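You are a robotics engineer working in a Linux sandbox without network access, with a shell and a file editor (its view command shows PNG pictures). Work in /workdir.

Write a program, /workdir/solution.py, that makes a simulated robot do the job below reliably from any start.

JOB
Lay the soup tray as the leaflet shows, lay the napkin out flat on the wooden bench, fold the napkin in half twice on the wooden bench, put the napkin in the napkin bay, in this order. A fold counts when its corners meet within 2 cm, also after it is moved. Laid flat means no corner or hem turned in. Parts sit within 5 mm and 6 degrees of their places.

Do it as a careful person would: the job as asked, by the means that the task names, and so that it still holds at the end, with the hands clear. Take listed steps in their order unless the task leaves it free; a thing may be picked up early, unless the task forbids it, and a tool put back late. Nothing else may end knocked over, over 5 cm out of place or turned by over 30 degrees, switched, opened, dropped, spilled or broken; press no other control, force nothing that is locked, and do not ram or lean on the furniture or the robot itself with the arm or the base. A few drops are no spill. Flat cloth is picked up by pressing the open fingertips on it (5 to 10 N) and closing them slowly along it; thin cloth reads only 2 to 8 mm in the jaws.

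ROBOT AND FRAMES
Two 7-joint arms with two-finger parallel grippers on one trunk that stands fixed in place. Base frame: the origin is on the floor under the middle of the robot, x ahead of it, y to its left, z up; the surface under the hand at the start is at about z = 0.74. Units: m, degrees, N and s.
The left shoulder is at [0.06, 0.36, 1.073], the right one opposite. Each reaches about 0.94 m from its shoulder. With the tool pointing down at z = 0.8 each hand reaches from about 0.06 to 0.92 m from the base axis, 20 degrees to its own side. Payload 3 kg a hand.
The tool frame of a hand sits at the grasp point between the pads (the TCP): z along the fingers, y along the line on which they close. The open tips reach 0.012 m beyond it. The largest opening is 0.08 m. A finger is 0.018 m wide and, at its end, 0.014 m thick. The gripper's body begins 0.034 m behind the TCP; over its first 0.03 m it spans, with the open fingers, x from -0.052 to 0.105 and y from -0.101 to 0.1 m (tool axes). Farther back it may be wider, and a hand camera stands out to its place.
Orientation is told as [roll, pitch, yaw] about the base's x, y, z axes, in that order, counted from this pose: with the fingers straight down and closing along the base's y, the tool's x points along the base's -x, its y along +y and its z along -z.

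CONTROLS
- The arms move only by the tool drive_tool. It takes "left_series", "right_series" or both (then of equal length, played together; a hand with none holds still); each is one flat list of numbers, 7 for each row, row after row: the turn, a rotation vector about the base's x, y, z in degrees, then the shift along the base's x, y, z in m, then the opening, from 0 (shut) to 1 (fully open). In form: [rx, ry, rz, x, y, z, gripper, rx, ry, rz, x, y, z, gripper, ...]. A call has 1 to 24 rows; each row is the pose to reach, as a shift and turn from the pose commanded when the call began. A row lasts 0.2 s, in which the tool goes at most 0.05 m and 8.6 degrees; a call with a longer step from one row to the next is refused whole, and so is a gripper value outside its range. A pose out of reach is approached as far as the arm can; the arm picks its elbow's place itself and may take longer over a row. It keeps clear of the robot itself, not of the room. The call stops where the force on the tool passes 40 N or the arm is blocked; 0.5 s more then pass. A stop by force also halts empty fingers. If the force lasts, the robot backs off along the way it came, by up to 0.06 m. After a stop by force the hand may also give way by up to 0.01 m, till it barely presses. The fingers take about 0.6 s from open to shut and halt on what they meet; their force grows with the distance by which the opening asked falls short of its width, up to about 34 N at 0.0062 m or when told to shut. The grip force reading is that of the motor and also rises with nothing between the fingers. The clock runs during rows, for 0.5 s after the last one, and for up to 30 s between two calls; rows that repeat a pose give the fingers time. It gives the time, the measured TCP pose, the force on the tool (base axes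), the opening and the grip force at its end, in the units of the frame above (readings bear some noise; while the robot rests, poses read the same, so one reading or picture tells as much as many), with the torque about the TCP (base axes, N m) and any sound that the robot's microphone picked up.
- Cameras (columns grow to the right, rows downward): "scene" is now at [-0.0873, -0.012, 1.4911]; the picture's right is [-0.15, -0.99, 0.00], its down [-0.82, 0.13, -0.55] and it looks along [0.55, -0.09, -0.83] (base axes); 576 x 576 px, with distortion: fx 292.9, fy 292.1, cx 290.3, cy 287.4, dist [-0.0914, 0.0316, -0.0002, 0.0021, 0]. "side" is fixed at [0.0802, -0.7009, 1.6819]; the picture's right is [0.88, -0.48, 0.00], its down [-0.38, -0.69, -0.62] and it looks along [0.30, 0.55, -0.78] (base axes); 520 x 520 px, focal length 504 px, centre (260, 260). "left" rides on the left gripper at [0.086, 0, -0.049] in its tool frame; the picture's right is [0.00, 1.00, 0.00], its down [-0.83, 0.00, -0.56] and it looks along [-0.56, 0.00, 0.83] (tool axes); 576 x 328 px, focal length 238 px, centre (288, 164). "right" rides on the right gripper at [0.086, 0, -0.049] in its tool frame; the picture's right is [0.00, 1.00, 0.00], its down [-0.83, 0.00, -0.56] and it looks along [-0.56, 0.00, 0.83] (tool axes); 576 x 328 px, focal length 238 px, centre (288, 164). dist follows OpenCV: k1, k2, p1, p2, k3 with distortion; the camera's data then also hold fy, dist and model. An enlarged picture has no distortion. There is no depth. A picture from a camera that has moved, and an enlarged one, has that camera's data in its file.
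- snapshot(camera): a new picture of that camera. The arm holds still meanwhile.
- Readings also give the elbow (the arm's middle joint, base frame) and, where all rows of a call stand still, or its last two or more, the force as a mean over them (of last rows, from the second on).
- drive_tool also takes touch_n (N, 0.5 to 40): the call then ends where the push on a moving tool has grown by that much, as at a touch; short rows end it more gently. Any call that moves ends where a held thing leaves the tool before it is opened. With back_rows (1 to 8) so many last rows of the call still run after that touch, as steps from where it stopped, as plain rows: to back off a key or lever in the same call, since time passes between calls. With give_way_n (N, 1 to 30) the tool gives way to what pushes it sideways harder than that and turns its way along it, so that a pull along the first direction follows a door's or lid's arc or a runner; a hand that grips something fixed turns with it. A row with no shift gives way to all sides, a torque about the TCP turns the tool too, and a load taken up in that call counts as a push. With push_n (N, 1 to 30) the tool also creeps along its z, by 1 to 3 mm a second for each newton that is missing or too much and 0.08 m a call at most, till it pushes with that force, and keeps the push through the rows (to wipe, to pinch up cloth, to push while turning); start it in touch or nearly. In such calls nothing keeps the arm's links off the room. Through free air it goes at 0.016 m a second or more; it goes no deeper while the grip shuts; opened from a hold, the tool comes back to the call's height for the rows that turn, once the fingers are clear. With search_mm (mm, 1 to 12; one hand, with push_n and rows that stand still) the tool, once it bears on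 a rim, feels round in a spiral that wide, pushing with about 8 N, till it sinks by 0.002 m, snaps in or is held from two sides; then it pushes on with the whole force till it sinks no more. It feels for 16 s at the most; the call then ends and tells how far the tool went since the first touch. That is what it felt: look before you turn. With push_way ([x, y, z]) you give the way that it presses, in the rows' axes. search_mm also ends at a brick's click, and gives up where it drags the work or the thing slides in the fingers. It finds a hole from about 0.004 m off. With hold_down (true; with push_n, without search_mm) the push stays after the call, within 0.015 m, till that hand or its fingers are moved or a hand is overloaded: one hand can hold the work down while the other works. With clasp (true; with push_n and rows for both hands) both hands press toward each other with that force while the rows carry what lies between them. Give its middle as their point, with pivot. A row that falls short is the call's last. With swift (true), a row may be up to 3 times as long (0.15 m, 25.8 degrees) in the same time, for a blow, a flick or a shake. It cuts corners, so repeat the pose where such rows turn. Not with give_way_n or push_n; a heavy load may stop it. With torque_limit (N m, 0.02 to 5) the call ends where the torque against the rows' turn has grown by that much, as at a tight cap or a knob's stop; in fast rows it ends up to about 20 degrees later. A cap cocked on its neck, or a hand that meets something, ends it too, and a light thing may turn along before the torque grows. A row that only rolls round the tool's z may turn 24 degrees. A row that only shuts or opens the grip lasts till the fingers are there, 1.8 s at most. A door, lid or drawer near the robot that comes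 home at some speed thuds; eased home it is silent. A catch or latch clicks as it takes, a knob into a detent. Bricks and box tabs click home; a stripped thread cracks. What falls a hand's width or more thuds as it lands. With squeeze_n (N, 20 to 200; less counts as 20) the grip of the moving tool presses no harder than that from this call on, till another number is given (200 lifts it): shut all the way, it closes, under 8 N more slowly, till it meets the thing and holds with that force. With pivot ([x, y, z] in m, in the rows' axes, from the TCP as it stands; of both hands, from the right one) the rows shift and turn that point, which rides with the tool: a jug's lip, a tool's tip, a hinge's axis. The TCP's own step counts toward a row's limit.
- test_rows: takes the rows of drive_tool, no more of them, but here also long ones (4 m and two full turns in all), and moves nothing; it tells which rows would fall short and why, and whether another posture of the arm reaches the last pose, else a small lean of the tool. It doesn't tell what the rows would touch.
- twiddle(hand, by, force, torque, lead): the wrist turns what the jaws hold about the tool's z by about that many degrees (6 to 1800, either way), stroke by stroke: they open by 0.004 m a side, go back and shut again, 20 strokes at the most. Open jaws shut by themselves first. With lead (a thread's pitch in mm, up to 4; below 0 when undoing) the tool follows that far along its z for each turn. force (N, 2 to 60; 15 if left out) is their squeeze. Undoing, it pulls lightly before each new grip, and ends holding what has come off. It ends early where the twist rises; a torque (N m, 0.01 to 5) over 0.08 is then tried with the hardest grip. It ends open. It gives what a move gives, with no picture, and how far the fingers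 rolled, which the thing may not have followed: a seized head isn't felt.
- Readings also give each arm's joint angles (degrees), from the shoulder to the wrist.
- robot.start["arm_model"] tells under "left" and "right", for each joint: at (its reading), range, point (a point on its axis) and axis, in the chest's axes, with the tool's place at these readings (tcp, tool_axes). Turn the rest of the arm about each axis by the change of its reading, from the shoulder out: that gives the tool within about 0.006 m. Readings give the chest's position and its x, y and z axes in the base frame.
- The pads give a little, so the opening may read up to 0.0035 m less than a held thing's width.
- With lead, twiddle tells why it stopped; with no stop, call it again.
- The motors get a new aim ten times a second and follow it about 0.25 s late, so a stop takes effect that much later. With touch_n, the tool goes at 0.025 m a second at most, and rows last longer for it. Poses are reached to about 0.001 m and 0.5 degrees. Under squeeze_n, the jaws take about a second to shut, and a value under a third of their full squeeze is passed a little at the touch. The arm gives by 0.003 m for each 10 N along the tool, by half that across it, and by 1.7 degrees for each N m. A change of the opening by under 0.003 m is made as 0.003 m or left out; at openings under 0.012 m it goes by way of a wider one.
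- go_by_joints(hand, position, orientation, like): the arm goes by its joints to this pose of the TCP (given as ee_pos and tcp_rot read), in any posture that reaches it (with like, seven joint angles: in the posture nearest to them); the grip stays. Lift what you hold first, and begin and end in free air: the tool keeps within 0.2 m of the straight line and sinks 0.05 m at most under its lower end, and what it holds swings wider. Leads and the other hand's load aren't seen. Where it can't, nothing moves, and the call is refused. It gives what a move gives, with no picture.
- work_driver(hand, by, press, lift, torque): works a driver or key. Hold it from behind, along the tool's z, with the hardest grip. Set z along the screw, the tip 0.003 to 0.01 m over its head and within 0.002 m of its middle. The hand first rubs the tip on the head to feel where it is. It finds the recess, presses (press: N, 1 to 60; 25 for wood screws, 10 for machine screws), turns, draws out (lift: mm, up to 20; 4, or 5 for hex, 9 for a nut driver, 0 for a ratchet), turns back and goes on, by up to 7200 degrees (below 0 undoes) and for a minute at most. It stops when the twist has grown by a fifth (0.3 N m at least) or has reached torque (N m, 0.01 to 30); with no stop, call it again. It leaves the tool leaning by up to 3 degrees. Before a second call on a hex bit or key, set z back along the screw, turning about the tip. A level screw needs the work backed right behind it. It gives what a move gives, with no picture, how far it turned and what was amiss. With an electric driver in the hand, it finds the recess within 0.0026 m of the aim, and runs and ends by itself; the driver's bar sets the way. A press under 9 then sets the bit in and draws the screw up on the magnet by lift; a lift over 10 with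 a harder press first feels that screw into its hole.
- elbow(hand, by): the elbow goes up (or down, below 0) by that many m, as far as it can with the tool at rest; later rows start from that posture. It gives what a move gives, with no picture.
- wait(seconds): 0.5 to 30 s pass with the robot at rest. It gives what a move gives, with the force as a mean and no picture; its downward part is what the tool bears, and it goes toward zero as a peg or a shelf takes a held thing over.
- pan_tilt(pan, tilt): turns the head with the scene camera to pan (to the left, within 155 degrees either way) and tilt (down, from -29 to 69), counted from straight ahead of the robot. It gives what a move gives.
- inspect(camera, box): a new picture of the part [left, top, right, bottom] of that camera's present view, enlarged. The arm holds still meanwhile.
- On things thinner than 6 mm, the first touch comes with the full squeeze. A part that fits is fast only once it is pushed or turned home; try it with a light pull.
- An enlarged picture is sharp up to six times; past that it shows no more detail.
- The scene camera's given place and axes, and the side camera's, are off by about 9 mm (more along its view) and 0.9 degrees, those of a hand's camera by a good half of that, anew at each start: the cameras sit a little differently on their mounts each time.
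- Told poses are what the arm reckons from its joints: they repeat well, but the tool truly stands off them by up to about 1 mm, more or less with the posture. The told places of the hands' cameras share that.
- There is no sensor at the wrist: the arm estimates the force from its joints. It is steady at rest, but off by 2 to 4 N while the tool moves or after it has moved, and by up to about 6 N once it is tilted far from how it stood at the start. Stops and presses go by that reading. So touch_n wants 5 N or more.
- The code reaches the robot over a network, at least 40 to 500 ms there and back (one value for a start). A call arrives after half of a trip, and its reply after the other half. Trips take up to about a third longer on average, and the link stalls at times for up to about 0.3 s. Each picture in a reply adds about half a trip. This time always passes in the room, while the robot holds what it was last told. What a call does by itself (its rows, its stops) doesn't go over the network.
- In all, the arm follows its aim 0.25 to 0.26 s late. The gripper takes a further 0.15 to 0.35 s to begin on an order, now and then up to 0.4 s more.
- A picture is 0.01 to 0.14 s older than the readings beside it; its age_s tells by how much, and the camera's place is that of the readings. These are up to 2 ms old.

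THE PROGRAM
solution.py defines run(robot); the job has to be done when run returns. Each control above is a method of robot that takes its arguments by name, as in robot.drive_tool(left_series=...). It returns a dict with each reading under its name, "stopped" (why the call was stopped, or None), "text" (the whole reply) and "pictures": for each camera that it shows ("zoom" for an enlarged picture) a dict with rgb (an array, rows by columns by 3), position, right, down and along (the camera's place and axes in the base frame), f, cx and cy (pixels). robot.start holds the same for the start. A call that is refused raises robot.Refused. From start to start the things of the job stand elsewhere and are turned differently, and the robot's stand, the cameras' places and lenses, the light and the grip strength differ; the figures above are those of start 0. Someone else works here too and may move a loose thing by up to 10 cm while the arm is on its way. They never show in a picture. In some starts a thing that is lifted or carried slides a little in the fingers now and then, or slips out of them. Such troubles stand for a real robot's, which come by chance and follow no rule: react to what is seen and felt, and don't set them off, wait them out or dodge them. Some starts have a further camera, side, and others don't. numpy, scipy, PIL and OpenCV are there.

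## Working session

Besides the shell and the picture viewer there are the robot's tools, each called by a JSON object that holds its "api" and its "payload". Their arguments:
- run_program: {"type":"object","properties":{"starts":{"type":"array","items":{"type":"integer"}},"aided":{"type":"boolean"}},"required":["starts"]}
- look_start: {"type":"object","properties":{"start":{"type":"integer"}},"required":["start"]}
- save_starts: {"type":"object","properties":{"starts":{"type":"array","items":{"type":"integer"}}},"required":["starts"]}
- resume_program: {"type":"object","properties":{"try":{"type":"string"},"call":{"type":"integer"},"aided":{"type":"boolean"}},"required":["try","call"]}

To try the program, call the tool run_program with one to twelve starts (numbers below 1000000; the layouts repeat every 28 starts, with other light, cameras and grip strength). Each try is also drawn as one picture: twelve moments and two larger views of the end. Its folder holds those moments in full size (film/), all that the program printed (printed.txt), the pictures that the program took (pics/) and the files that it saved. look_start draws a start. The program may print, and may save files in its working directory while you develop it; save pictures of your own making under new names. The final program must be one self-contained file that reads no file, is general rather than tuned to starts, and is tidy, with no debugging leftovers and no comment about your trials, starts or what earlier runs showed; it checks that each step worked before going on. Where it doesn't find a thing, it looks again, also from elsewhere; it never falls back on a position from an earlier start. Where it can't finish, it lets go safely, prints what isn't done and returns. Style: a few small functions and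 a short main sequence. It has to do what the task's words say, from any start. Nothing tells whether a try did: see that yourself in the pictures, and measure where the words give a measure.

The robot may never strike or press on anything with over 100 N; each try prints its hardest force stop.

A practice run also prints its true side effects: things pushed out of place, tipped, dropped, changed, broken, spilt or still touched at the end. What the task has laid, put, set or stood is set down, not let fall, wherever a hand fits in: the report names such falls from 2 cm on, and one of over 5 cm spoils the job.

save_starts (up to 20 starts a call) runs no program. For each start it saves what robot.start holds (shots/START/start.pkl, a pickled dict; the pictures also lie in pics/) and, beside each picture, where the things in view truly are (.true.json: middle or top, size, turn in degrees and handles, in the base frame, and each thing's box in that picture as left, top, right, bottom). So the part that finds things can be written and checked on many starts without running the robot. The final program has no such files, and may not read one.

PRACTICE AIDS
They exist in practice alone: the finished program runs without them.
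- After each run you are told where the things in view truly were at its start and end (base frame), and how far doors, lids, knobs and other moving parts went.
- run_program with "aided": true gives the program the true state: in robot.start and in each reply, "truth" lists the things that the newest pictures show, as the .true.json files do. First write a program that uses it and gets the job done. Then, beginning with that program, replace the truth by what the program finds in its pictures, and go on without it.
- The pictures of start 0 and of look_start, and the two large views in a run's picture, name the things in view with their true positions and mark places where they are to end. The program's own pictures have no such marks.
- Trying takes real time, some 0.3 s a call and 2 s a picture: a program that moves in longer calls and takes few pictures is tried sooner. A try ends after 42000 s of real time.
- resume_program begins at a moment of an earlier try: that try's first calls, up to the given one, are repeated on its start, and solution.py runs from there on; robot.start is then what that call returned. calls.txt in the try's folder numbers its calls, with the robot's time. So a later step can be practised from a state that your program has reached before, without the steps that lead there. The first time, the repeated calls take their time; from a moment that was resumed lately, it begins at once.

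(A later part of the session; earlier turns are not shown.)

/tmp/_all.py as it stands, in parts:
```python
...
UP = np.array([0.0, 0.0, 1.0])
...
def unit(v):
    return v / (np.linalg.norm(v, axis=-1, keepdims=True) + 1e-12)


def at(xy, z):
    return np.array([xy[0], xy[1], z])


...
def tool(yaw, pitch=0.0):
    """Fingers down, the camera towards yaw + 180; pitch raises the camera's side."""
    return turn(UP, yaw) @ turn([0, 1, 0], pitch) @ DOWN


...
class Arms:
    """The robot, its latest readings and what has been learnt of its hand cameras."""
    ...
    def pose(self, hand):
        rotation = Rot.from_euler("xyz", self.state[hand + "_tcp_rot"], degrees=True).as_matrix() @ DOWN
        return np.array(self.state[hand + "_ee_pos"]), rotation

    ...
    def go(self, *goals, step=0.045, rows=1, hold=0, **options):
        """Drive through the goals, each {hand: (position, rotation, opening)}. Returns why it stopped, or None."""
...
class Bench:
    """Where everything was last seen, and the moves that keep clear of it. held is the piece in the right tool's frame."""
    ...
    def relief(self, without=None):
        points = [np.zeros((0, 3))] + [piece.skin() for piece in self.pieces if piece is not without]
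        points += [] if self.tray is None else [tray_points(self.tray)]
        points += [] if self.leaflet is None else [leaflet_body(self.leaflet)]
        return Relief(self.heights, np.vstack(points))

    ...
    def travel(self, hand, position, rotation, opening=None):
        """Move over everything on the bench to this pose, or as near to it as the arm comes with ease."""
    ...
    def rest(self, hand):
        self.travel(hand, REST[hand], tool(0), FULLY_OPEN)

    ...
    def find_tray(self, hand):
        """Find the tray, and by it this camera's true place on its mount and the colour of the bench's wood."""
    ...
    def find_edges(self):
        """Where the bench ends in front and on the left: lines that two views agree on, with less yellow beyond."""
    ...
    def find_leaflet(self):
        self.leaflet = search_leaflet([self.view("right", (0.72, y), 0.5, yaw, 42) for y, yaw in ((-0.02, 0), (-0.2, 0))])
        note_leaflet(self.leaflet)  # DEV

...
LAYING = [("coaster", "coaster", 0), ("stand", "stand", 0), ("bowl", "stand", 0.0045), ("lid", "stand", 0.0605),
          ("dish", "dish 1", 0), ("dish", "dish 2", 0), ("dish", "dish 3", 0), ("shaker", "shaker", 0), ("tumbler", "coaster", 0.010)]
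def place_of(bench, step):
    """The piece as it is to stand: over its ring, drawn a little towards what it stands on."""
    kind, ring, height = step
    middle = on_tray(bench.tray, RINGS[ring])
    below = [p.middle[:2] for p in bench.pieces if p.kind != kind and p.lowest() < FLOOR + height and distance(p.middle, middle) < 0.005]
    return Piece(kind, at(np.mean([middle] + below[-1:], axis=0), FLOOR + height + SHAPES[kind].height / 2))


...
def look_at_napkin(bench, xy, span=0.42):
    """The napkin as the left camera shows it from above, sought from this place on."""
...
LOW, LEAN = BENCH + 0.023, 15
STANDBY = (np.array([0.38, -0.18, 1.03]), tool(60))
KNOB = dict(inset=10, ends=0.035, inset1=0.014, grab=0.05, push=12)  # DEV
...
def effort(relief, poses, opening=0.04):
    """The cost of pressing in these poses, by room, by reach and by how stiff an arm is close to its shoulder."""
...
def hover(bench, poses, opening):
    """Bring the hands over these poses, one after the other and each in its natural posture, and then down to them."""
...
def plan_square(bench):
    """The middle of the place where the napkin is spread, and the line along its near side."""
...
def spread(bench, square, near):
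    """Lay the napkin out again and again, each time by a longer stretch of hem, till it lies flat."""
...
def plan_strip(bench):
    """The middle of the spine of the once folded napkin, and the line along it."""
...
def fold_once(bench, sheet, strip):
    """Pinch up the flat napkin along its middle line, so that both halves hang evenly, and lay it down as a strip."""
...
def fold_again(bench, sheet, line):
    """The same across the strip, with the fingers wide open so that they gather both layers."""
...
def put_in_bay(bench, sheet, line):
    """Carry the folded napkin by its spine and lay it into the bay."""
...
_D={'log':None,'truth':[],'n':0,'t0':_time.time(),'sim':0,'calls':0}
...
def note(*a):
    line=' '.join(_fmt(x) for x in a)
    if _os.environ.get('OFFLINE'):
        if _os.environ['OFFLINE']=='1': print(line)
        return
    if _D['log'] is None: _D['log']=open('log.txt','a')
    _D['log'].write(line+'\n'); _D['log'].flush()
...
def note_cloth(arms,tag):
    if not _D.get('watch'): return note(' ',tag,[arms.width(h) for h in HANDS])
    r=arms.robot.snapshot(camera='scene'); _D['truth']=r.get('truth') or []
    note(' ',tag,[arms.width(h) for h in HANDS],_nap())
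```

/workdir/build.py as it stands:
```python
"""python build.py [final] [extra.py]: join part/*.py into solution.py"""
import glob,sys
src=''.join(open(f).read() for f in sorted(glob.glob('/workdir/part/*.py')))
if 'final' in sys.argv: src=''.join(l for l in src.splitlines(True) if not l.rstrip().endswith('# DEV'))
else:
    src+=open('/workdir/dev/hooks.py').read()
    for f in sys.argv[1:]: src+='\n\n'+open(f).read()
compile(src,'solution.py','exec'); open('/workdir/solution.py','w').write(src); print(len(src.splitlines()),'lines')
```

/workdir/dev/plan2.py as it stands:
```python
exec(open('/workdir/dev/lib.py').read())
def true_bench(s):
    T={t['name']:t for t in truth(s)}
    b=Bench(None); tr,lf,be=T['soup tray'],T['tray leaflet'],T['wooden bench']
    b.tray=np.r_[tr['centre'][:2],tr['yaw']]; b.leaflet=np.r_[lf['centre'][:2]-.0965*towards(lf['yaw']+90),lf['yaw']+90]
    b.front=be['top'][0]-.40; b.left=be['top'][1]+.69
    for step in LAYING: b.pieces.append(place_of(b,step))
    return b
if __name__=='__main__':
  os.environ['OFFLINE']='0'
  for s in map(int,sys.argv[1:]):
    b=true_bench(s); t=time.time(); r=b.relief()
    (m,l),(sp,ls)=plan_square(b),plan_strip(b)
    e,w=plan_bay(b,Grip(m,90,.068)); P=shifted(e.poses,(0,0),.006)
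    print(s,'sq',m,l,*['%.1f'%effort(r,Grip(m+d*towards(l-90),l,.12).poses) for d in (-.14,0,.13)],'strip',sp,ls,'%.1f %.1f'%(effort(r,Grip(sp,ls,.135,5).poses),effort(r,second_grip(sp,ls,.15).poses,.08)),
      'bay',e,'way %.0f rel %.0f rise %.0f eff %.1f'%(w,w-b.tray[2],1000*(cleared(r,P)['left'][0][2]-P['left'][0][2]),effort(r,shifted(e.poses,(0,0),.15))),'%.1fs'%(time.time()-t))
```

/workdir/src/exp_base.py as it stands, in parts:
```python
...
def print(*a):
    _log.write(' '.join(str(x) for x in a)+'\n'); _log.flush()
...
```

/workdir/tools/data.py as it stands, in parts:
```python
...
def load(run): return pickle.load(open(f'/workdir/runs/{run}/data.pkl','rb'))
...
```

```bash
cd /workdir && cat part/50_bench.py part/90_main.py
```

```text
# ---------------------------------------------------------------- the bench and what stands on it

CELL, CORNER, CELLS = 0.002, np.array([-0.1, -1.0]), (650, 950)
MARGINS = (0.004, 0.007, 0.011, 0.018)
COUNTS = {"lid": 1, "bowl": 1, "tumbler": 1, "stand": 1, "coaster": 1, "shaker": 1, "dish": 3}
WARE, REST = (0.48, -0.47), {"left": np.array([0.42, 0.56, 1.02]), "right": np.array([0.42, -0.56, 1.02])}


def cells(points):
    index = np.clip(np.rint((np.asarray(points)[..., :2] - CORNER) / CELL).astype(int), 0, np.subtract(CELLS, 1))
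    return index[..., 0], index[..., 1]


def disc(radius):
    reach = int(radius / CELL + 0.5)
    return np.uint8(np.hypot(*np.mgrid[-reach:reach + 1, -reach:reach + 1]) <= radius / CELL + 0.3)


def tray_points(tray):
    tops = [box((x0, y0, height), (x1, y1, height), 0.003) for x0, y0, x1, y1, height in WALLS]
    points = np.vstack([*tops, box((-0.16, -0.145, 0), (0.16, 0.145, 0), 0.005), TRAY_EDGES[:, [0, 1, 4]]])
    return np.c_[on_tray(tray, points), FLOOR + points[:, 2]]


def leaflet_body(leaflet):
    """The leaflet's sloping face and the prop behind it."""
    across, up, _ = box((-0.21, 0, 0), (0.21, 0.4, 0), 0.005).T
    points = leaflet_points(leaflet[None], across, up)[0]
    return np.c_[points[:, :2], np.minimum(points[:, 2], BENCH + 0.267)]


def moved_with(piece, before, after):
    """The piece after the tray under it has gone from one pose to the other."""
    return piece.within(at(before, 0), turn(UP, before[2])).moved(at(after, 0), turn(UP, after[2]))


class Relief:
    """The height of what stands on the bench, cell by cell, grown sideways by each of the margins."""

    def __init__(self, ground_heights, points):
        heights = ground_heights.copy()
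        np.maximum.at(heights, cells(points), points[:, 2])
        self.grown = np.array([cv2.dilate(heights, disc(margin)) for margin in MARGINS])

    def rise(self, points):
        """For each margin, how far the points would have to rise to be clear."""
        return (self.grown[(slice(None), *cells(points))] - points[:, 2]).max(1)

    def crowding(self, points):
        return np.dot(self.rise(points) > -0.001, (20, 3, 1, 0.3))


class Bench:
    """Where everything was last seen, and the moves that keep clear of it. held is the piece in the right tool's frame."""

    def __init__(self, arms):
        self.arms, self.tray, self.leaflet, self.held, self.front, self.left = arms, None, None, None, None, None
        self.pieces, self.vacated = [], []
        self.heights = np.full(CELLS, BENCH, np.float32)
        for shoulder in SHOULDER.values():
            cv2.circle(self.heights, tuple(int(k) for k in cells(shoulder)[::-1]), int(0.11 / CELL), 1.15, -1)

    def relief(self, without=None):
        points = [np.zeros((0, 3))] + [piece.skin() for piece in self.pieces if piece is not without]
        points += [] if self.tray is None else [tray_points(self.tray)]
        points += [] if self.leaflet is None else [leaflet_body(self.leaflet)]
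        return Relief(self.heights, np.vstack(points))

    def room(self, xy):
        """Whether a piece can stand here, as far as the leaflet and the clutter go."""
        ahead, across = in_tray(self.leaflet, xy)
        return self.heights[cells(xy)] < BENCH + 0.02 and not (-0.005 < ahead < 0.25 and abs(across) < 0.21)

    def is_on_tray(self, xy):
        return np.all(abs(in_tray(self.tray, xy)) < [0.16, 0.145])

    def levels(self, xy):
        """The heights of what a piece may stand on here."""
        return (FLOOR,) if self.is_on_tray(xy) else (BENCH, BENCH + 0.01)

    def route(self, hand, position, rotation):
        """Poses that lead up, across at the lowest safe height, and down to this pose."""
        relief, start = self.relief(), self.arms.pose(hand)
        solid = np.vstack([hand_points(self.arms.width(hand))] + ([self.held.skin()] if self.held and hand == "right" else []))
        yaws = [yaw_and_lean(hand, *pose)[0] for pose in (start, (position, rotation))]
        count = int(max(np.linalg.norm(position - start[0]) / 0.04, abs(yaws[1] - yaws[0]) / 6.5)) + 2
        straight = between(hand, start, (position, rotation), np.linspace(0, 1, count))
        level, way = BENCH, straight
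        for _ in range(2):
            rises = [(p[2], relief.rise(solid @ r.T + p)[-1] + 0.015) for p, r in way]
            level = max([level] + [z + rise for z, rise in rises if rise > 0])
            way = [eased(hand, at(p, max(p[2], level)), r) for p, r in straight]
        return way[int(start[0][2] > level):] + [(position, rotation)] * int(position[2] < level)

    def travel(self, hand, position, rotation, opening=None):
        """Move over everything on the bench to this pose, or as near to it as the arm comes with ease."""
        for _ in range(2):
            way = self.route(hand, position, rotation)
            stopped = self.arms.go(*({hand: (*pose, opening if k else None)} for k, pose in enumerate(way, len(way) == 1)))
            if not stopped or "left the tool" in stopped:
                return
            here, turned = self.arms.pose(hand)
            self.arms.go({hand: eased(hand, at(here, max(here[2], BENCH + 0.22)), turned)})
            self.arms.repose(hand, *eased(hand, at(position, max(position[2], BENCH + 0.24)), rotation))
        raise Unfinished(f"the {hand} arm cannot get to {np.round(position, 2)}")

    def rest(self, hand):
        self.travel(hand, REST[hand], tool(0), FULLY_OPEN)

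    def look(self, hand):
        return self.arms.look(hand).without([self.held.moved(*self.arms.pose("right"))] if self.held else [])

    def view(self, hand, xy, span, yaw, slant, z=BENCH):
        self.travel(hand, *viewpoint(at(xy, z), span, yaw, slant), None if self.held else FULLY_OPEN)
        return self.look(hand)

    def set_tray(self, tray):
        """Take this for the tray's pose; what stands on it has gone along."""
        self.pieces = [moved_with(p, self.tray, tray) if self.is_on_tray(p.middle) else p for p in self.pieces]
        self.tray = tray

    def find_tray(self, hand):
        """Find the tray, and by it this camera's true place on its mount and the colour of the bench's wood."""
        arms, side = self.arms, 1 if hand == "right" else -1
        for xy in ((0.45, -0.05), (0.45, -0.25), (0.45, 0.1), (0.38, -0.1)):
            overview = self.view(hand, xy, 0.48, 0, 0)
            tray, _, quality = fit_tray(search_tray(overview), [overview])
            note("tray searched", tray, quality)  # DEV
            if quality > 0.3:
                self.set_tray(tray)
                yaw = heading(at(tray, 0) - SHOULDER[hand])
                views = [overview] + [self.view(hand, tray, span, yaw + side * a, slant) for span, a, slant in ((0.34, 60, 15), (0.26, -90, 20))]
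                views = [view.without(self.pieces) for view in views]
                tray, mount, quality = fit_tray(tray, views, arms.mount[hand], (0.014, 0.01, 0.006, 0.003, 0.002))
                note_tray("tray", tray, quality, mount)  # DEV
                if quality > 0.5:
                    self.set_tray(tray)
                    arms.mount[hand], arms.wood[hand] = mount, arms.wood[hand] + wood_tint(overview, tray)
                    return
        raise Unfinished("the tray was not found")

    def find_edges(self):
        """Where the bench ends in front and on the left: lines that two views agree on, with less yellow beyond."""
        corner, step, rises = np.array([0.18, self.tray[1] + 0.26]), np.repeat([-1.0, 1.0], 4), []
        for middle in ((0.25, 0.1), (0.32, 0.18)):
            view = self.view("left", corner + middle, 0.45, 0, 0)
            yellow = ground(view, view.tint.sum(2), BENCH, corner, (170, 260), CELL)
            rises.append([np.correlate(np.median(yellow[:110, :130], axis=1), step), np.correlate(np.median(yellow[90:], axis=0), -step)])
        self.front, self.left = corner + CELL * np.array([np.minimum(*rise).argmax() + 4 for rise in zip(*rises)])
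        note("edges", self.front, self.left)  # DEV

    def follow_tray(self, view):
        """Bring the tray's pose up to date by this view, or seek the tray anew if it has been moved."""
        tray, _, quality = fit_tray(self.tray, [view.without(self.pieces)], reaches=(0.005, 0.002, 0.001), slack=(0.002, 0.002, 0.3))
        note_tray("local", tray, quality)  # DEV
        if quality > 0.45:
            self.set_tray(tray)
        else:
            self.find_tray("right")

    def find_leaflet(self):
        self.leaflet = search_leaflet([self.view("right", (0.72, y), 0.5, yaw, 42) for y, yaw in ((-0.02, 0), (-0.2, 0))])
        note_leaflet(self.leaflet)  # DEV

    def note_clutter(self, views):
        """Enter the tableware's board and the cloth that lies about, both more yellow than the bench."""
        for yellow, z, top in ((0.14, 0.01, 0.01), (0.44, 0.03, 0.06)):
            seen = [ground(view, view.free, BENCH + z, CORNER, CELLS, CELL) for view in views]
            shown = [ground(view, view.free & (view.tint[..., 1] > yellow), BENCH + z, CORNER, CELLS, CELL) for view in views]
            patch = cv2.morphologyEx(np.uint8(sum(shown) > 0.6 * sum(seen)), cv2.MORPH_OPEN, disc(0.012))
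            self.heights = np.maximum(self.heights, BENCH + top * patch.astype(np.float32))

    def missing(self):
        return {kind: count - have for kind, count in COUNTS.items() if (have := sum(p.kind == kind for p in self.pieces)) < count}

    def find_pieces(self, near):
        """Look round this place, then over the rest of the bench, till every piece is found."""
        places = [(near, 0.42, 0), (near, 0.32, 35), (WARE, 0.42, 20), (self.tray, 0.42, 0), ((0.6, -0.55), 0.42, 0),
                  ((0.4, -0.65), 0.42, 0), ((0.45, 0.1), 0.42, 35)]
        for xy, span, yaw in places:
            if not self.missing():
                return
            views = [self.view("right", xy, span, yaw + a, slant) for a, slant in ((90, 25), (0, 0), (-70, 25))]
            self.note_clutter(views)
            for kind, count in self.missing().items():
                self.pieces += search_pieces(kind, count, views, self, xy, 1.6 * span)
        if self.missing():
            raise Unfinished("not found: " + ", ".join(self.missing()))

    def beside(self, piece):
        """The pieces but this one and those that it stands on or under."""
        return [other for other in self.pieces if distance(other.middle, piece.middle) > 0.02]

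    def seen_again(self, piece, view):
        """The piece as this view shows it, or None if it is no longer about there."""
        view = view.without(self.beside(piece))
        fit = fit_piece(piece, [view], SLIDING, (0.005, 0.003, 0.002))
        fit.colour = coloured_share(fit, [view])
        note_piece("again", fit, piece)  # DEV
        return fit if convincing(fit) and np.linalg.norm(fit.middle - piece.middle) < 0.012 else None

    def refresh(self, piece, view):
        """The piece as this view shows it; if it is gone, it is sought and None returned."""
        seen = self.seen_again(piece, view)
        if seen:
            self.pieces[self.pieces.index(piece)] = seen
        else:
            self.seek([piece])
        return seen

    def check_pieces(self, view, pieces):
        """Seek again those of these pieces that this view should show where they were, and does not."""
        self.seek([piece for piece in pieces
                   if view.without(self.beside(piece)).sees(piece.skin()).mean() > 0.7 and not self.seen_again(piece, view)])

    def measure(self, piece):
        """Fit the piece anew from three sides, or else seek it."""
        yaw = heading(piece.middle - SHOULDER["right"]) + 30
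        views = [self.view("right", piece.middle, 0.24, yaw + a, 25, piece.middle[2]).without(self.beside(piece)) for a in (80, 0, -80)]
        fit = best_fit(piece.kind, piece.middle, [piece.lowest()], views)
        note_piece("measured", fit, piece)  # DEV
        if convincing(fit):
            self.pieces[self.pieces.index(piece)] = fit
        else:
            self.seek([piece])

    def seek(self, gone):
        self.pieces = [piece for piece in self.pieces if piece not in gone]
        if gone:
            self.find_pieces(gone[0].middle)


# ---------------------------------------------------------------- the job

def run(robot):
    bench = Bench(Arms(robot))
    try:
        bench.rest("left")
        bench.find_tray()
        bench.find_leaflet()
        bench.find_pieces(WARE)
        lay_tray(bench)
    except Unfinished as trouble:
        print("Not done:", trouble)
    bench.rest("right")
```

```bash
cd /workdir && cat part/60_laying.py
```

```text
# ---------------------------------------------------------------- laying the tray

# The width of what the pads hold of each piece, and where they may hold it: how high above the foot, how far off the axis.
WIDTHS = {"coaster": 0.058, "stand": 0.007, "bowl": 0.007, "lid": 0.026, "dish": 0.051, "shaker": 0.034, "tumbler": 0.055}
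HOLDS = {"coaster": [(0.0135, 0), (0.016, 0)], "stand": [(0.021, 0.0415), (0.021, -0.0415)], "bowl": [(0.053, 0.048), (0.053, -0.048)],
         "lid": [(0.036, 0)], "dish": [(0.028, 0)], "shaker": [(0.030, 0), (0.020, 0)], "tumbler": [(0.055, 0), (0.040, 0)]}
BOWL_WALL_SLOPE = 5
# The leaflet's steps: the piece, the ring that it goes in or over, and the height of its foot above the tray's floor.
LAYING = [("coaster", "coaster", 0), ("stand", "stand", 0), ("bowl", "stand", 0.0045), ("lid", "stand", 0.0605),
          ("dish", "dish 1", 0), ("dish", "dish 2", 0), ("dish", "dish 3", 0), ("shaker", "shaker", 0), ("tumbler", "coaster", 0.010)]


def place_of(bench, step):
    """The piece as it is to stand: over its ring, drawn a little towards what it stands on."""
    kind, ring, height = step
    middle = on_tray(bench.tray, RINGS[ring])
    below = [p.middle[:2] for p in bench.pieces if p.kind != kind and p.lowest() < FLOOR + height and distance(p.middle, middle) < 0.005]
    return Piece(kind, at(np.mean([middle] + below[-1:], axis=0), FLOOR + height + SHAPES[kind].height / 2))


def is_in_place(piece, place):
    return piece.kind == place.kind and np.linalg.norm(piece.middle - place.middle) < 0.004 and piece.tilt() < 4.5


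def grip_pose(piece, hold, lean, spin):
    """The tool's pose with its pads on the piece, turned by spin round its axis and by lean round the closing line."""
    height, offset = hold
    level = piece.axes @ tool(spin)
    rotation = level @ turn([1, 0, 0], np.sign(offset) * BOWL_WALL_SLOPE * (piece.kind == "bowl")) @ turn([0, 1, 0], lean)
    return piece.level(height) + offset * level[:, 1] - 0.005 * rotation[:, 2], rotation


def best_spin(relief, piece, hold, lean, play):
    """The cost, pose and opening of the best way round to hold the piece like this."""
    best = (np.inf, None, None)
    for spin in range(0, 360, 6):
        position, rotation = grip_pose(piece, hold, lean, spin)
        slope, steep = abs(angle(rotation[:, 1], UP) - 90), angle(rotation[:, 2], -UP)
        if slope < 20 and steep < 52:
            effort = max(strain("right", position + height * UP, rotation) for height in (0, 0.02))
            for gap in play:
                opening = min(WIDTHS[piece.kind] + gap, FULLY_OPEN)
                cost = relief.crowding(hand_points(opening) @ rotation.T + position) + (play[0] - gap) / 0.008
                cost += 2 * effort ** 2 + 20 * (effort > 1) + slope / 8 + (steep / 30) ** 2
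                cost += abs(np.subtract(*yaw_and_lean("right", position, rotation)[:2])) / 300
                best = min(best, (cost, (position, rotation), opening), key=lambda option: option[0])
    return best


def plan_move(bench, piece, places, leans):
    """The cheapest way to take the piece to one of these (cost, place): cost, grip, opening, place and last pose."""
    relief, holds, best = bench.relief(without=piece), HOLDS[piece.kind], (40,)
    grips = [(*best_spin(relief, piece, hold, lean, (0.018, 0.010)), hold, lean) for hold in holds for lean in leans]
    for cost, grip, opening, hold, lean in sorted(grips, key=lambda option: option[0]):
        cost += hold[0] != holds[0][0]
        for extra, place in places:
            if cost + extra < best[0]:
                more, pose, _ = best_spin(relief, place, hold, lean, (0.009,))
                best = min(best, (cost + extra + more, grip, opening, place, pose), key=lambda plan: plan[0])
    return best


def spare_places(bench, piece):
    """Free places, each with its cost, where the piece can be stood up, stood up all but a little, or laid down anew."""
    relief, places = bench.relief(without=piece), []
    for spot in [*bench.vacated, at(on_tray(bench.tray, BAY), FLOOR)]:
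        axes = [(0, UP)] + [(tip / 6, turn(at(towards(a), 0), tip) @ UP) for tip in (8, 16) for a in range(0, 360, 45)]
        axes += [(13, turn(UP, a) @ piece.axis) for a in range(0, 360, 45) if distance(piece.middle, spot) > 0.05]
        for cost, axis in axes:
            place = Piece(piece.kind, spot, axis)
            place = Piece(piece.kind, spot + (spot[2] - place.lowest()) * UP, axis)
            if relief.rise(place.skin() + 0.005 * UP)[2] < 0:
                places.append((cost, place))
    return sorted(places, key=lambda option: option[0])


def choose_move(bench, piece, place):
    plan = plan_move(bench, piece, [(0, place)], range(-36, 37, 6) if piece.tilt() > 30 else (0, -12, 12, -24, 24))
    if plan[0] > 12:
        plan = min(plan, plan_move(bench, piece, spare_places(bench, piece), range(-132, 133, 12)), key=lambda plan: plan[0])
    note("plan", piece.kind, plan[0], plan[1:] and (plan[1][0], yaw_and_lean("right", *plan[1]), plan[2], plan[3].middle, plan[3].tilt(), yaw_and_lean("right", *plan[4])))  # DEV
    if plan[0] > 24:
        raise Unfinished(f"there is no room to take hold of the {piece.kind}")
    return plan[1:]


def close_view(bench, piece, rotation):
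    """Look at the piece from close by, with the hand turned as for the grip."""
    yaw = yaw_and_lean("right", piece.middle, rotation)[0]
    span = 0.13 + piece.shape.radius
    poses = [viewpoint(piece.middle, span, yaw, slant) for slant in (25, 15, 35, 5, 45)]
    relief = bench.relief()
    pose = min(poses, key=lambda pose: max(stretch("right", *pose), 0.75) + relief.crowding(hand_points(FULLY_OPEN) @ pose[1].T + pose[0]))
    lift = max(0, relief.rise(hand_points(FULLY_OPEN) @ pose[1].T + pose[0])[-1] + 0.016)
    bench.travel("right", pose[0] + lift * UP, pose[1], FULLY_OPEN)
    return bench.arms.look("right")


def descend(arms, hand, position, rotation, beyond=0.0):
    """Go gently down to this pose, or till something is touched. Returns how far above it the tool stopped."""
    arms.go({hand: (position - beyond * UP, rotation)}, step=0.002 if beyond else 0.005, touch_n=7)
    return arms.pose(hand)[0][2] - position[2]


def has_hold(arms, kind):
    return abs(arms.width("right") - WIDTHS[kind] + 0.001) < min(0.006, 0.6 * WIDTHS[kind])


def let_go(arms, opening):
    """Open the fingers and draw them up clear of the piece."""
    position, rotation = arms.pose("right")
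    arms.go({"right": (position, rotation, opening)}, rows=2, hold=2)
    arms.go({"right": (position + 0.025 * unit(UP - (UP @ rotation[:, 1]) * rotation[:, 1]), rotation)}, step=0.015)


def pick(bench, piece, grip, opening):
    """Take hold of the piece, and tell whether that worked."""
    arms, (position, rotation) = bench.arms, grip
    way_in = unit(UP - (UP @ rotation[:, 1]) * rotation[:, 1])
    depth = (piece.skin() @ way_in).max() - position @ way_in + 0.02
    bench.travel("right", *eased("right", position + (depth + 0.015) * way_in, rotation), opening)
    arms.go({"right": (position + 0.02 * way_in, rotation, opening)}, step=0.02, touch_n=8)
    if not arms.is_at("right", position + 0.02 * way_in, rotation) or descend(arms, "right", position, rotation) > 0.005:
        let_go(arms, opening)
        return False
    held = piece.within(position + rotation @ ((arms.pose("right")[0] - position) @ rotation * [1, 0, 1]), rotation)
    arms.go({"right": (None, None, WIDTHS[piece.kind] + 0.004)})
    arms.shut(["right"])
    note("gripped", piece.kind, arms.width("right"), arms.state["right_grip_force"])  # DEV
    if not has_hold(arms, piece.kind):
        let_go(arms, opening)
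        return False
    bench.pieces.remove(piece)
    bench.held = held
    if piece.kind == "lid" and piece.tilt() < 1 and not bench.is_on_tray(piece.middle):
        bench.vacated.append(piece.level(0))
    return True


def pose_for(held, place, rotation):
    """The tool's pose, turned about like this, that has the held piece in this place."""
    rotation = swing(rotation @ held.axis, place.axis) @ rotation
    return place.middle - rotation @ held.middle, rotation


def put(bench, place, rotation):
    """Carry the held piece to its place, by the tray as seen on arrival, and set it down.

    Returns the piece as it should stand now, or None if it was lost, and whether it went all the way down.
    """
    arms, held, goes_on_tray = bench.arms, bench.held, bench.is_on_tray(place.middle)
    for _ in range(3):
        position, rotation = pose_for(held, place, rotation)
        bench.travel("right", *eased("right", position + 0.06 * UP, rotation))
        before = bench.tray
        if goes_on_tray and has_hold(arms, held.kind):
            bench.follow_tray(bench.look("right"))
            place = moved_with(place, before, bench.tray)
        if not has_hold(arms, held.kind):
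            bench.held = None
            return None, False
        if distance(before, bench.tray) < 0.01:
            break
    position, rotation = pose_for(held, place, rotation)
    arms.go({"right": (position + 0.025 * UP, rotation)}, step=0.02, hold=1, touch_n=8)
    short = descend(arms, "right", position, rotation, 0.004)
    note("set down", held.kind, short, arms.pose("right")[0] - position)  # DEV
    bench.held, lost = None, not has_hold(arms, held.kind)
    let_go(arms, min(WIDTHS[held.kind] + 0.009, FULLY_OPEN))
    if 1 < place.tilt() < 30:
        return Piece(place.kind, at(place.level(0), place.lowest() + place.shape.height / 2)), False
    return place, abs(short) < 0.0025 and place.tilt() < 1 and not lost


def move_piece(bench, piece, place):
    """One try at taking the piece to its place. Afterwards the bench knows where it is."""
    grip, *_ = choose_move(bench, piece, place)
    piece = bench.refresh(piece, close_view(bench, piece, grip[1]))
    if not piece:
        return
    grip, opening, target, (_, rotation) = choose_move(bench, piece, place)
    if not pick(bench, piece, grip, opening):
        return bench.measure(piece)
    placed, seated = put(bench, target, rotation)
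    if not placed:
        return bench.find_pieces((bench.arms.pose("right")[0] + piece.middle) / 2)
    bench.pieces.append(placed)
    seen = seated and bench.seen_again(placed, close_view(bench, placed, rotation))
    if seen and distance(seen.middle, placed.middle) < 0.003:
        bench.pieces[-1] = seen
    else:
        bench.measure(placed)


def lay_piece(bench, step):
    """One step of the leaflet, tried till the piece is seen in its place."""
    def nearest():
        earlier = [place_of(bench, other) for other in LAYING[:LAYING.index(step)] if other[0] == step[0]]
        loose = [p for p in bench.pieces if p.kind == step[0] and all(distance(p.middle, q.middle) > 0.015 for q in earlier)]
        return min(loose, key=lambda piece: distance(piece.middle, place_of(bench, step).middle))

    for tries in itertools.count():
        if is_in_place(nearest(), place_of(bench, step)):
            return
        if tries == 10:
            raise Unfinished(f"the {step[0]} could not be put in its place")
        bench.check_pieces(bench.view("right", nearest().middle, 0.33, 20, 5), [p for p in bench.pieces if not bench.is_on_tray(p.middle)])
        move_piece(bench, nearest(), place_of(bench, step))


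def lay_tray(bench):
    for step in LAYING:
        lay_piece(bench, step)
```

```bash
cd /workdir && ls runs | tail -20; grep -E "NAP|grip|fold|flat" runs/044_start13/log.txt | cut -c1-260 | head -60; cat dev/cl.py dev/sheets.py
```

```text
039_start0
039_start3
040_start0
040_start3
041_start1
041_start13
041_start5
041_start7
042_start12
042_start13
042_start15
042_start26
043_start6
044_start0
044_start1
044_start11
044_start13
044_start3
044_start6
045_start13
 sheet v10 share 0.339 whole 1 [0.8362 0.3495] NAP open 0.33 top 0.789 d [80, 63, 177, 142, 87, 209] K [[795, 305, 741], [729, 351, 741], [773, 383, 772], [936, 320, 742]]
flat? 0.3395 [0] [1] 0.3994
grip None 0 0
  hang (0.003 0.0799) NAP open 0.12 top 1.158 d [188, 174, 116, 255, 331, 140] K [[297, 246, 1117], [257, 203, 938], [328, 251, 787], [384, 211, 880]]
  laid (0.003 0.0799) NAP open 0.40 top 0.773 d [178, 107, 136, 205, 276, 128] K [[532, 529, 743], [413, 397, 756], [388, 294, 741], [519, 325, 760]]
 sheet v11 share 0.415 whole 1 [0.4656 0.4209] NAP open 0.40 top 0.773 d [172, 106, 136, 197, 267, 130] K [[529, 521, 741], [411, 397, 754], [388, 294, 741], [519, 325, 760]]
flat? 0.4149 [0] [1] 0.5469
grip ([0.4635 0.4271] 39.54 0.1442) 0 -90
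  pinched (0.0033 0.0022) NAP open 0.36 top 0.773 d [157, 97, 153, 168, 248, 126] K [[534, 491, 745], [412, 393, 753], [367, 308, 741], [518, 325, 761]]
  hang (0.0033 0.0022) NAP open 0.14 top 1.054 d [201, 274, 198, 206, 271, 96] K [[311, 507, 1025], [275, 465, 832], [271, 241, 990], [317, 383, 860]]
  laid (0.0033 0.0022) NAP open 0.45 top 0.781 d [194, 278, 189, 182, 274, 89] K [[587, 478, 755], [396, 446, 744], [539, 208, 755], [441, 369, 749]]
 sheet v12 share 0.521 whole 1 [0.5122 0.37] NAP open 0.52 top 0.763 d [184, 292, 204, 185, 313, 88] K [[572, 500, 746], [396, 445, 744], [536, 189, 743], [441, 369, 749]]
flat? 0.5212 [0] [1] 0.639
grip ([0.4741 0.3416] 117.3 0.115) 0.2577 -90
  pinched (0.0015 0.0019) NAP open 0.49 top 0.764 d [164, 261, 177, 180, 293, 84] K [[565, 499, 744], [409, 448, 740], [515, 210, 755], [440, 370, 745]]
  hang (0.0015 0.0019) NAP open 0.16 top 1.062 d [244, 274, 271, 289, 396, 363] K [[314, 558, 803], [275, 532, 1042], [242, 260, 1054], [244, 278, 784]]
  laid (0.0015 0.0019) NAP open 0.83 top 0.759 d [231, 277, 246, 301, 393, 356] K [[359, 563, 741], [582, 501, 742], [559, 225, 753], [316, 265, 745]]
 sheet v13 share 0.856 whole 1 [0.4624 0.3891] NAP open 0.84 top 0.761 d [220, 290, 273, 301, 412, 353] K [[359, 563, 741], [572, 508, 742], [585, 219, 758], [316, 265, 745]]
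flat? 0.8562 [0] [1] 0.7908
grip ([0.3562 0.4124] 81.95 0.1345) 0.2971 -90
  pinched (0.0015 0.0015) NAP open 0.83 top 0.757 d [200, 295, 231, 287, 383, 339] K [[362, 557, 752], [558, 519, 742], [552, 224, 756], [326, 272, 750]]
  hang (0.0015 0.0015) NAP open 0.13 top 1.061 d [281, 293, 281, 291, 420, 390] K [[625, 524, 1060], [657, 503, 782], [617, 213, 778], [598, 234, 1058]]
  laid (0.0015 0.0015) NAP open 0.96 top 0.760 d [286, 300, 289, 292, 424, 401] K [[314, 554, 760], [597, 514, 751], [568, 215, 745], [283, 264, 749]]
 sheet v14 share 0.992 whole 1 [0.4386 0.3867] NAP open 0.97 top 0.751 d [295, 300, 295, 295, 431, 407] K [[305, 556, 744], [597, 514, 751], [568, 215, 745], [277, 262, 751]]
flat? 0.9915 [0.3003 0.2978 0.2996 0.2969] [0.0042 0.0034 0.0012 0.0093] 0.9645
fold 1 ([0.4378 0.3845] 83.99 0.126) 0
  pinched (0.0019 0.0019) NAP open 0.88 top 0.760 d [263, 304, 264, 298, 412, 388] K [[321, 556, 743], [581, 518, 751], [552, 215, 744], [292, 259, 750]]
  hang (0.0019 0.0019) NAP open 0.08 top 0.916 d [17, 298, 34, 294, 310, 283] K [[584, 433, 766], [573, 420, 769], [276, 402, 767], [290, 433, 770]]
  laid (0.0019 0.0019) NAP open 0.47 top 0.763 d [13, 299, 29, 300, 312, 287] K [[590, 416, 742], [578, 410, 741], [282, 366, 741], [293, 381, 763]]
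 sheet v15 share 0.509 whole 1 [0.4417 0.3242] NAP open 0.50 top 0.762 d [13, 296, 23, 299, 308, 286] K [[590, 416, 742], [578, 410, 741], [284, 379, 741], [294, 380, 762]]
fold 2 ([0.4425 0.3243] 96.37 0.07204) 0
  pinched (0.0026 0.003) NAP open 0.41 top 0.774 d [6, 257, 26, 235, 259, 233] K [[554, 415, 741], [553, 409, 741], [299, 369, 741], [322, 381, 745]]
  hang (0.0026 0.003) NAP open 0.07 top 0.916 d [16, 36, 45, 24, 49, 15] K [[364, 391, 765], [353, 379, 764], [344, 353, 741], [343, 384, 774]]
  laid (0.0026 0.003) NAP open 0.24 top 0.779 d [5, 53, 41, 20, 58, 17] K [[404, 394, 741], [402, 389, 741], [363, 353, 741], [389, 384, 750]]
 sheet v16 share 0.282 whole 1 [0.4646 0.3227] NAP open 0.28 top 0.759 d [5, 54, 42, 20, 59, 17] K [[405, 394, 741], [403, 389, 741], [363, 353, 741], [390, 384, 750]]
  scooped (0.0033 0.0799) NAP open 0.23 top 0.776 d [5, 49, 37, 27, 54, 22] K [[405, 391, 741], [404, 386, 741], [369, 351, 741], [399, 368, 753]]
  hang (0.0033 0.0799) NAP open 0.10 top 0.913 d [29, 38, 44, 29, 53, 29] K [[608, 38, 811], [588, 21, 799], [589, 30, 762], [583, 50, 801]]
  laid (0.0037 0.0799) NAP open 0.21 top 0.785 d [24, 33, 36, 10, 31, 17] K [[603, -56, 764], [580, -51, 762], [600, -30, 747], [594, -60, 766]]
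 sheet v17 share 0.263 whole 1 [0.5151 -0.0821] NAP open 0.25 top 0.780 d [22, 33, 35, 8, 35, 17] K [[602, -58, 764], [582, -50, 760], [602, -27, 747], [596, -59, 759]]
__name__='x'
exec(open('/workdir/dev/plan2.py').read())
def show(sheet,size=0.46,K=None,grip=None,hems=True,pitch=0.001,middle=None):
    m=sheet.middle if middle is None else middle
    n=int(size/pitch); c=m-size/2
    im=ground(sheet.view,sheet.view.rgb,BENCH+.001,c,(n,n),pitch).astype(np.uint8)[::-1,::-1,::-1].copy()
    px=lambda p:(n-.5-(np.asarray(p)[...,:2]-c)/pitch)[...,::-1]
    if hems:
        for p,h in zip(sheet.outline,sheet.hems()): dots(im,px(p)[None],(255,int(255*h),0) if h<.5 else (0,255,0),20)
    if K is not None:
        for k,col in zip(K,[(0,255,255),(255,0,255),(255,255,0),(255,255,255)]): cv2.circle(im,tuple(np.int32(px(k)*16)),70,col,1,cv2.LINE_AA,4)
    if grip is not None and grip[0] is not None:
        for s in (1,-1): cv2.circle(im,tuple(np.int32(px(grip[0]+s*grip[2]*towards(grip[1])))),7,(255,0,0),-1)
    return im
"""sheets.py scale run... : every top view of the napkin with the grip chosen"""
exec(open('/workdir/dev/cl.py').read())
import re,ast
def sheets(run):
    out=[]
    for line in open(rundir(run)+'/log.txt'):
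        m=re.match(r' sheet v(\d+) share (\S+) whole (\d) \[(\S+) (\S+)\] (.*)',line)
        if m:
            K=np.array(ast.literal_eval(m[6].split(' K ')[1]))/1000 if ' K ' in m[6] else None
            out.append(dict(n=int(m[1]),share=float(m[2]),mid=np.array([float(m[4]),float(m[5])]),K=K,grip=None,txt=''))
        m=re.match(r'(grip|fold \d) \(\[(\S+) (\S+)\] (\S+) (\S+)\) (.*)',line)
        if m: out[-1]['grip']=(np.array([float(m[2]),float(m[3])]),float(m[4]),float(m[5])); out[-1]['txt']=m[6][:10]
    return out
if len(sys.argv)>2:
    ims=[];labs=[]
    for run in sys.argv[2:]:
        for d in sheets(run):
            if d['share']<0.06: continue
            sh=Sheet(getview(run,d['n']),d['mid'],BENCH+.001)
            ims.append(cv2.resize(show(sh,0.48,d['K'],d['grip']),(int(sys.argv[1]),)*2,interpolation=cv2.INTER_AREA)); labs.append('%s v%d %.2f %s'%(run.split('start')[1],d['n'],d['share'],d['txt']))
    mont(ims,'/workdir/view/a.png',max(1,1800//int(sys.argv[1])),1,labs)
```

```bash
cd /workdir && cat > dev/cloth_run.py <<'EOF'
import re as _re
def start_no(robot):
    m=_re.search(r'start(\d+)',_os.getcwd())
    key=tuple(np.round(robot.start['left_ee_pos'],3))
    return int(m[1]) if m else _STARTS.get(key,0)
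def setup(robot):
    _D['watch']=True
    bench=Bench(Arms(robot))
    robot.pan_tilt(pan=18,tilt=52)
    bench.rest("right"); bench.find_tray("left"); bench.find_edges(); bench.rest("left")
    bench.find_tray("right"); bench.find_leaflet(); bench.travel("right",*STANDBY)
    for step in LAYING: bench.pieces.append(place_of(bench,step))
    _pickle.dump(dict(tray=bench.tray,leaflet=bench.leaflet,front=bench.front,left=bench.left,mount=bench.arms.mount,wood=bench.arms.wood),open('bench.pkl','wb'))
    return bench
def iron(bench,sheet):
    arms=bench.arms
    K=_D['K'].copy(); mid=K[:,:2].mean(0)
    for k in K:
        if k[2]<0.747: continue
        xy=k[:2]+0.010*unit(mid-k[:2])
        if xy[0]<bench.front+0.02 or xy[1]>bench.left-0.02: continue
        poses=min(({"left":(at(xy,LOW+0.004),tool(yaw,pitch))} for yaw in (-120,-60,0) for pitch in (0,-15,15)),key=lambda p:effort(bench.relief(),p,0))
        note('iron',k,effort(bench.relief(),poses,0))
        if hover(bench,poses,0.0):
            arms.go({"left":()},rows=10,push_n=6)
            note_cloth(arms,'pressed')
            arms.go({"left":(arms.pose("left")[0]+0.06*UP,)},rows=3,hold=3)
            note_cloth(arms,'ironed')
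    return look_at_napkin(bench,sheet.middle)
def run(robot):
    s=start_no(robot); note('start',s,_os.getcwd())
    v=_ORDER.index(s) if s in _ORDER else 0
    KNOB.update(inset=(10,4)[v%4==3],ends=(0.035,0.015)[v%4==3],inset1=(0.024,0.014)[v%2],grab=(0.046,0.056)[v//2%2],push=(12,15)[v//4%2])
    note('knob',KNOB)
    bench=setup(robot)
    square,strip=plan_square(bench),plan_strip(bench); note('plans',square,strip)
    try:
        sheet=spread(bench,square,(0.78,bench.left-0.2))
        if v%3==0: sheet=iron(bench,sheet)
        sheet=fold_once(bench,sheet,strip)
        sheet=sheet and fold_again(bench,sheet,strip[1])
        sheet=sheet and put_in_bay(bench,sheet,strip[1])
    except Unfinished as trouble: note('UNFINISHED',trouble)
_ORDER=[0,1,3,5,6,11,12,13,15,21,23,25]
EOF
python - <<'EOF'
import pickle,numpy as np
T={tuple(float(x) for x in np.round(pickle.load(open(f'/workdir/shots/{s}/start.pkl','rb'))['left_ee_pos'],3)):s for s in range(28)}
print(len(T))
open('/workdir/dev/cloth_run.py','a').write('_STARTS=%r\n'%T)
EOF
python build.py dev/cloth_run.py
```

```text
28
1648 lines
```

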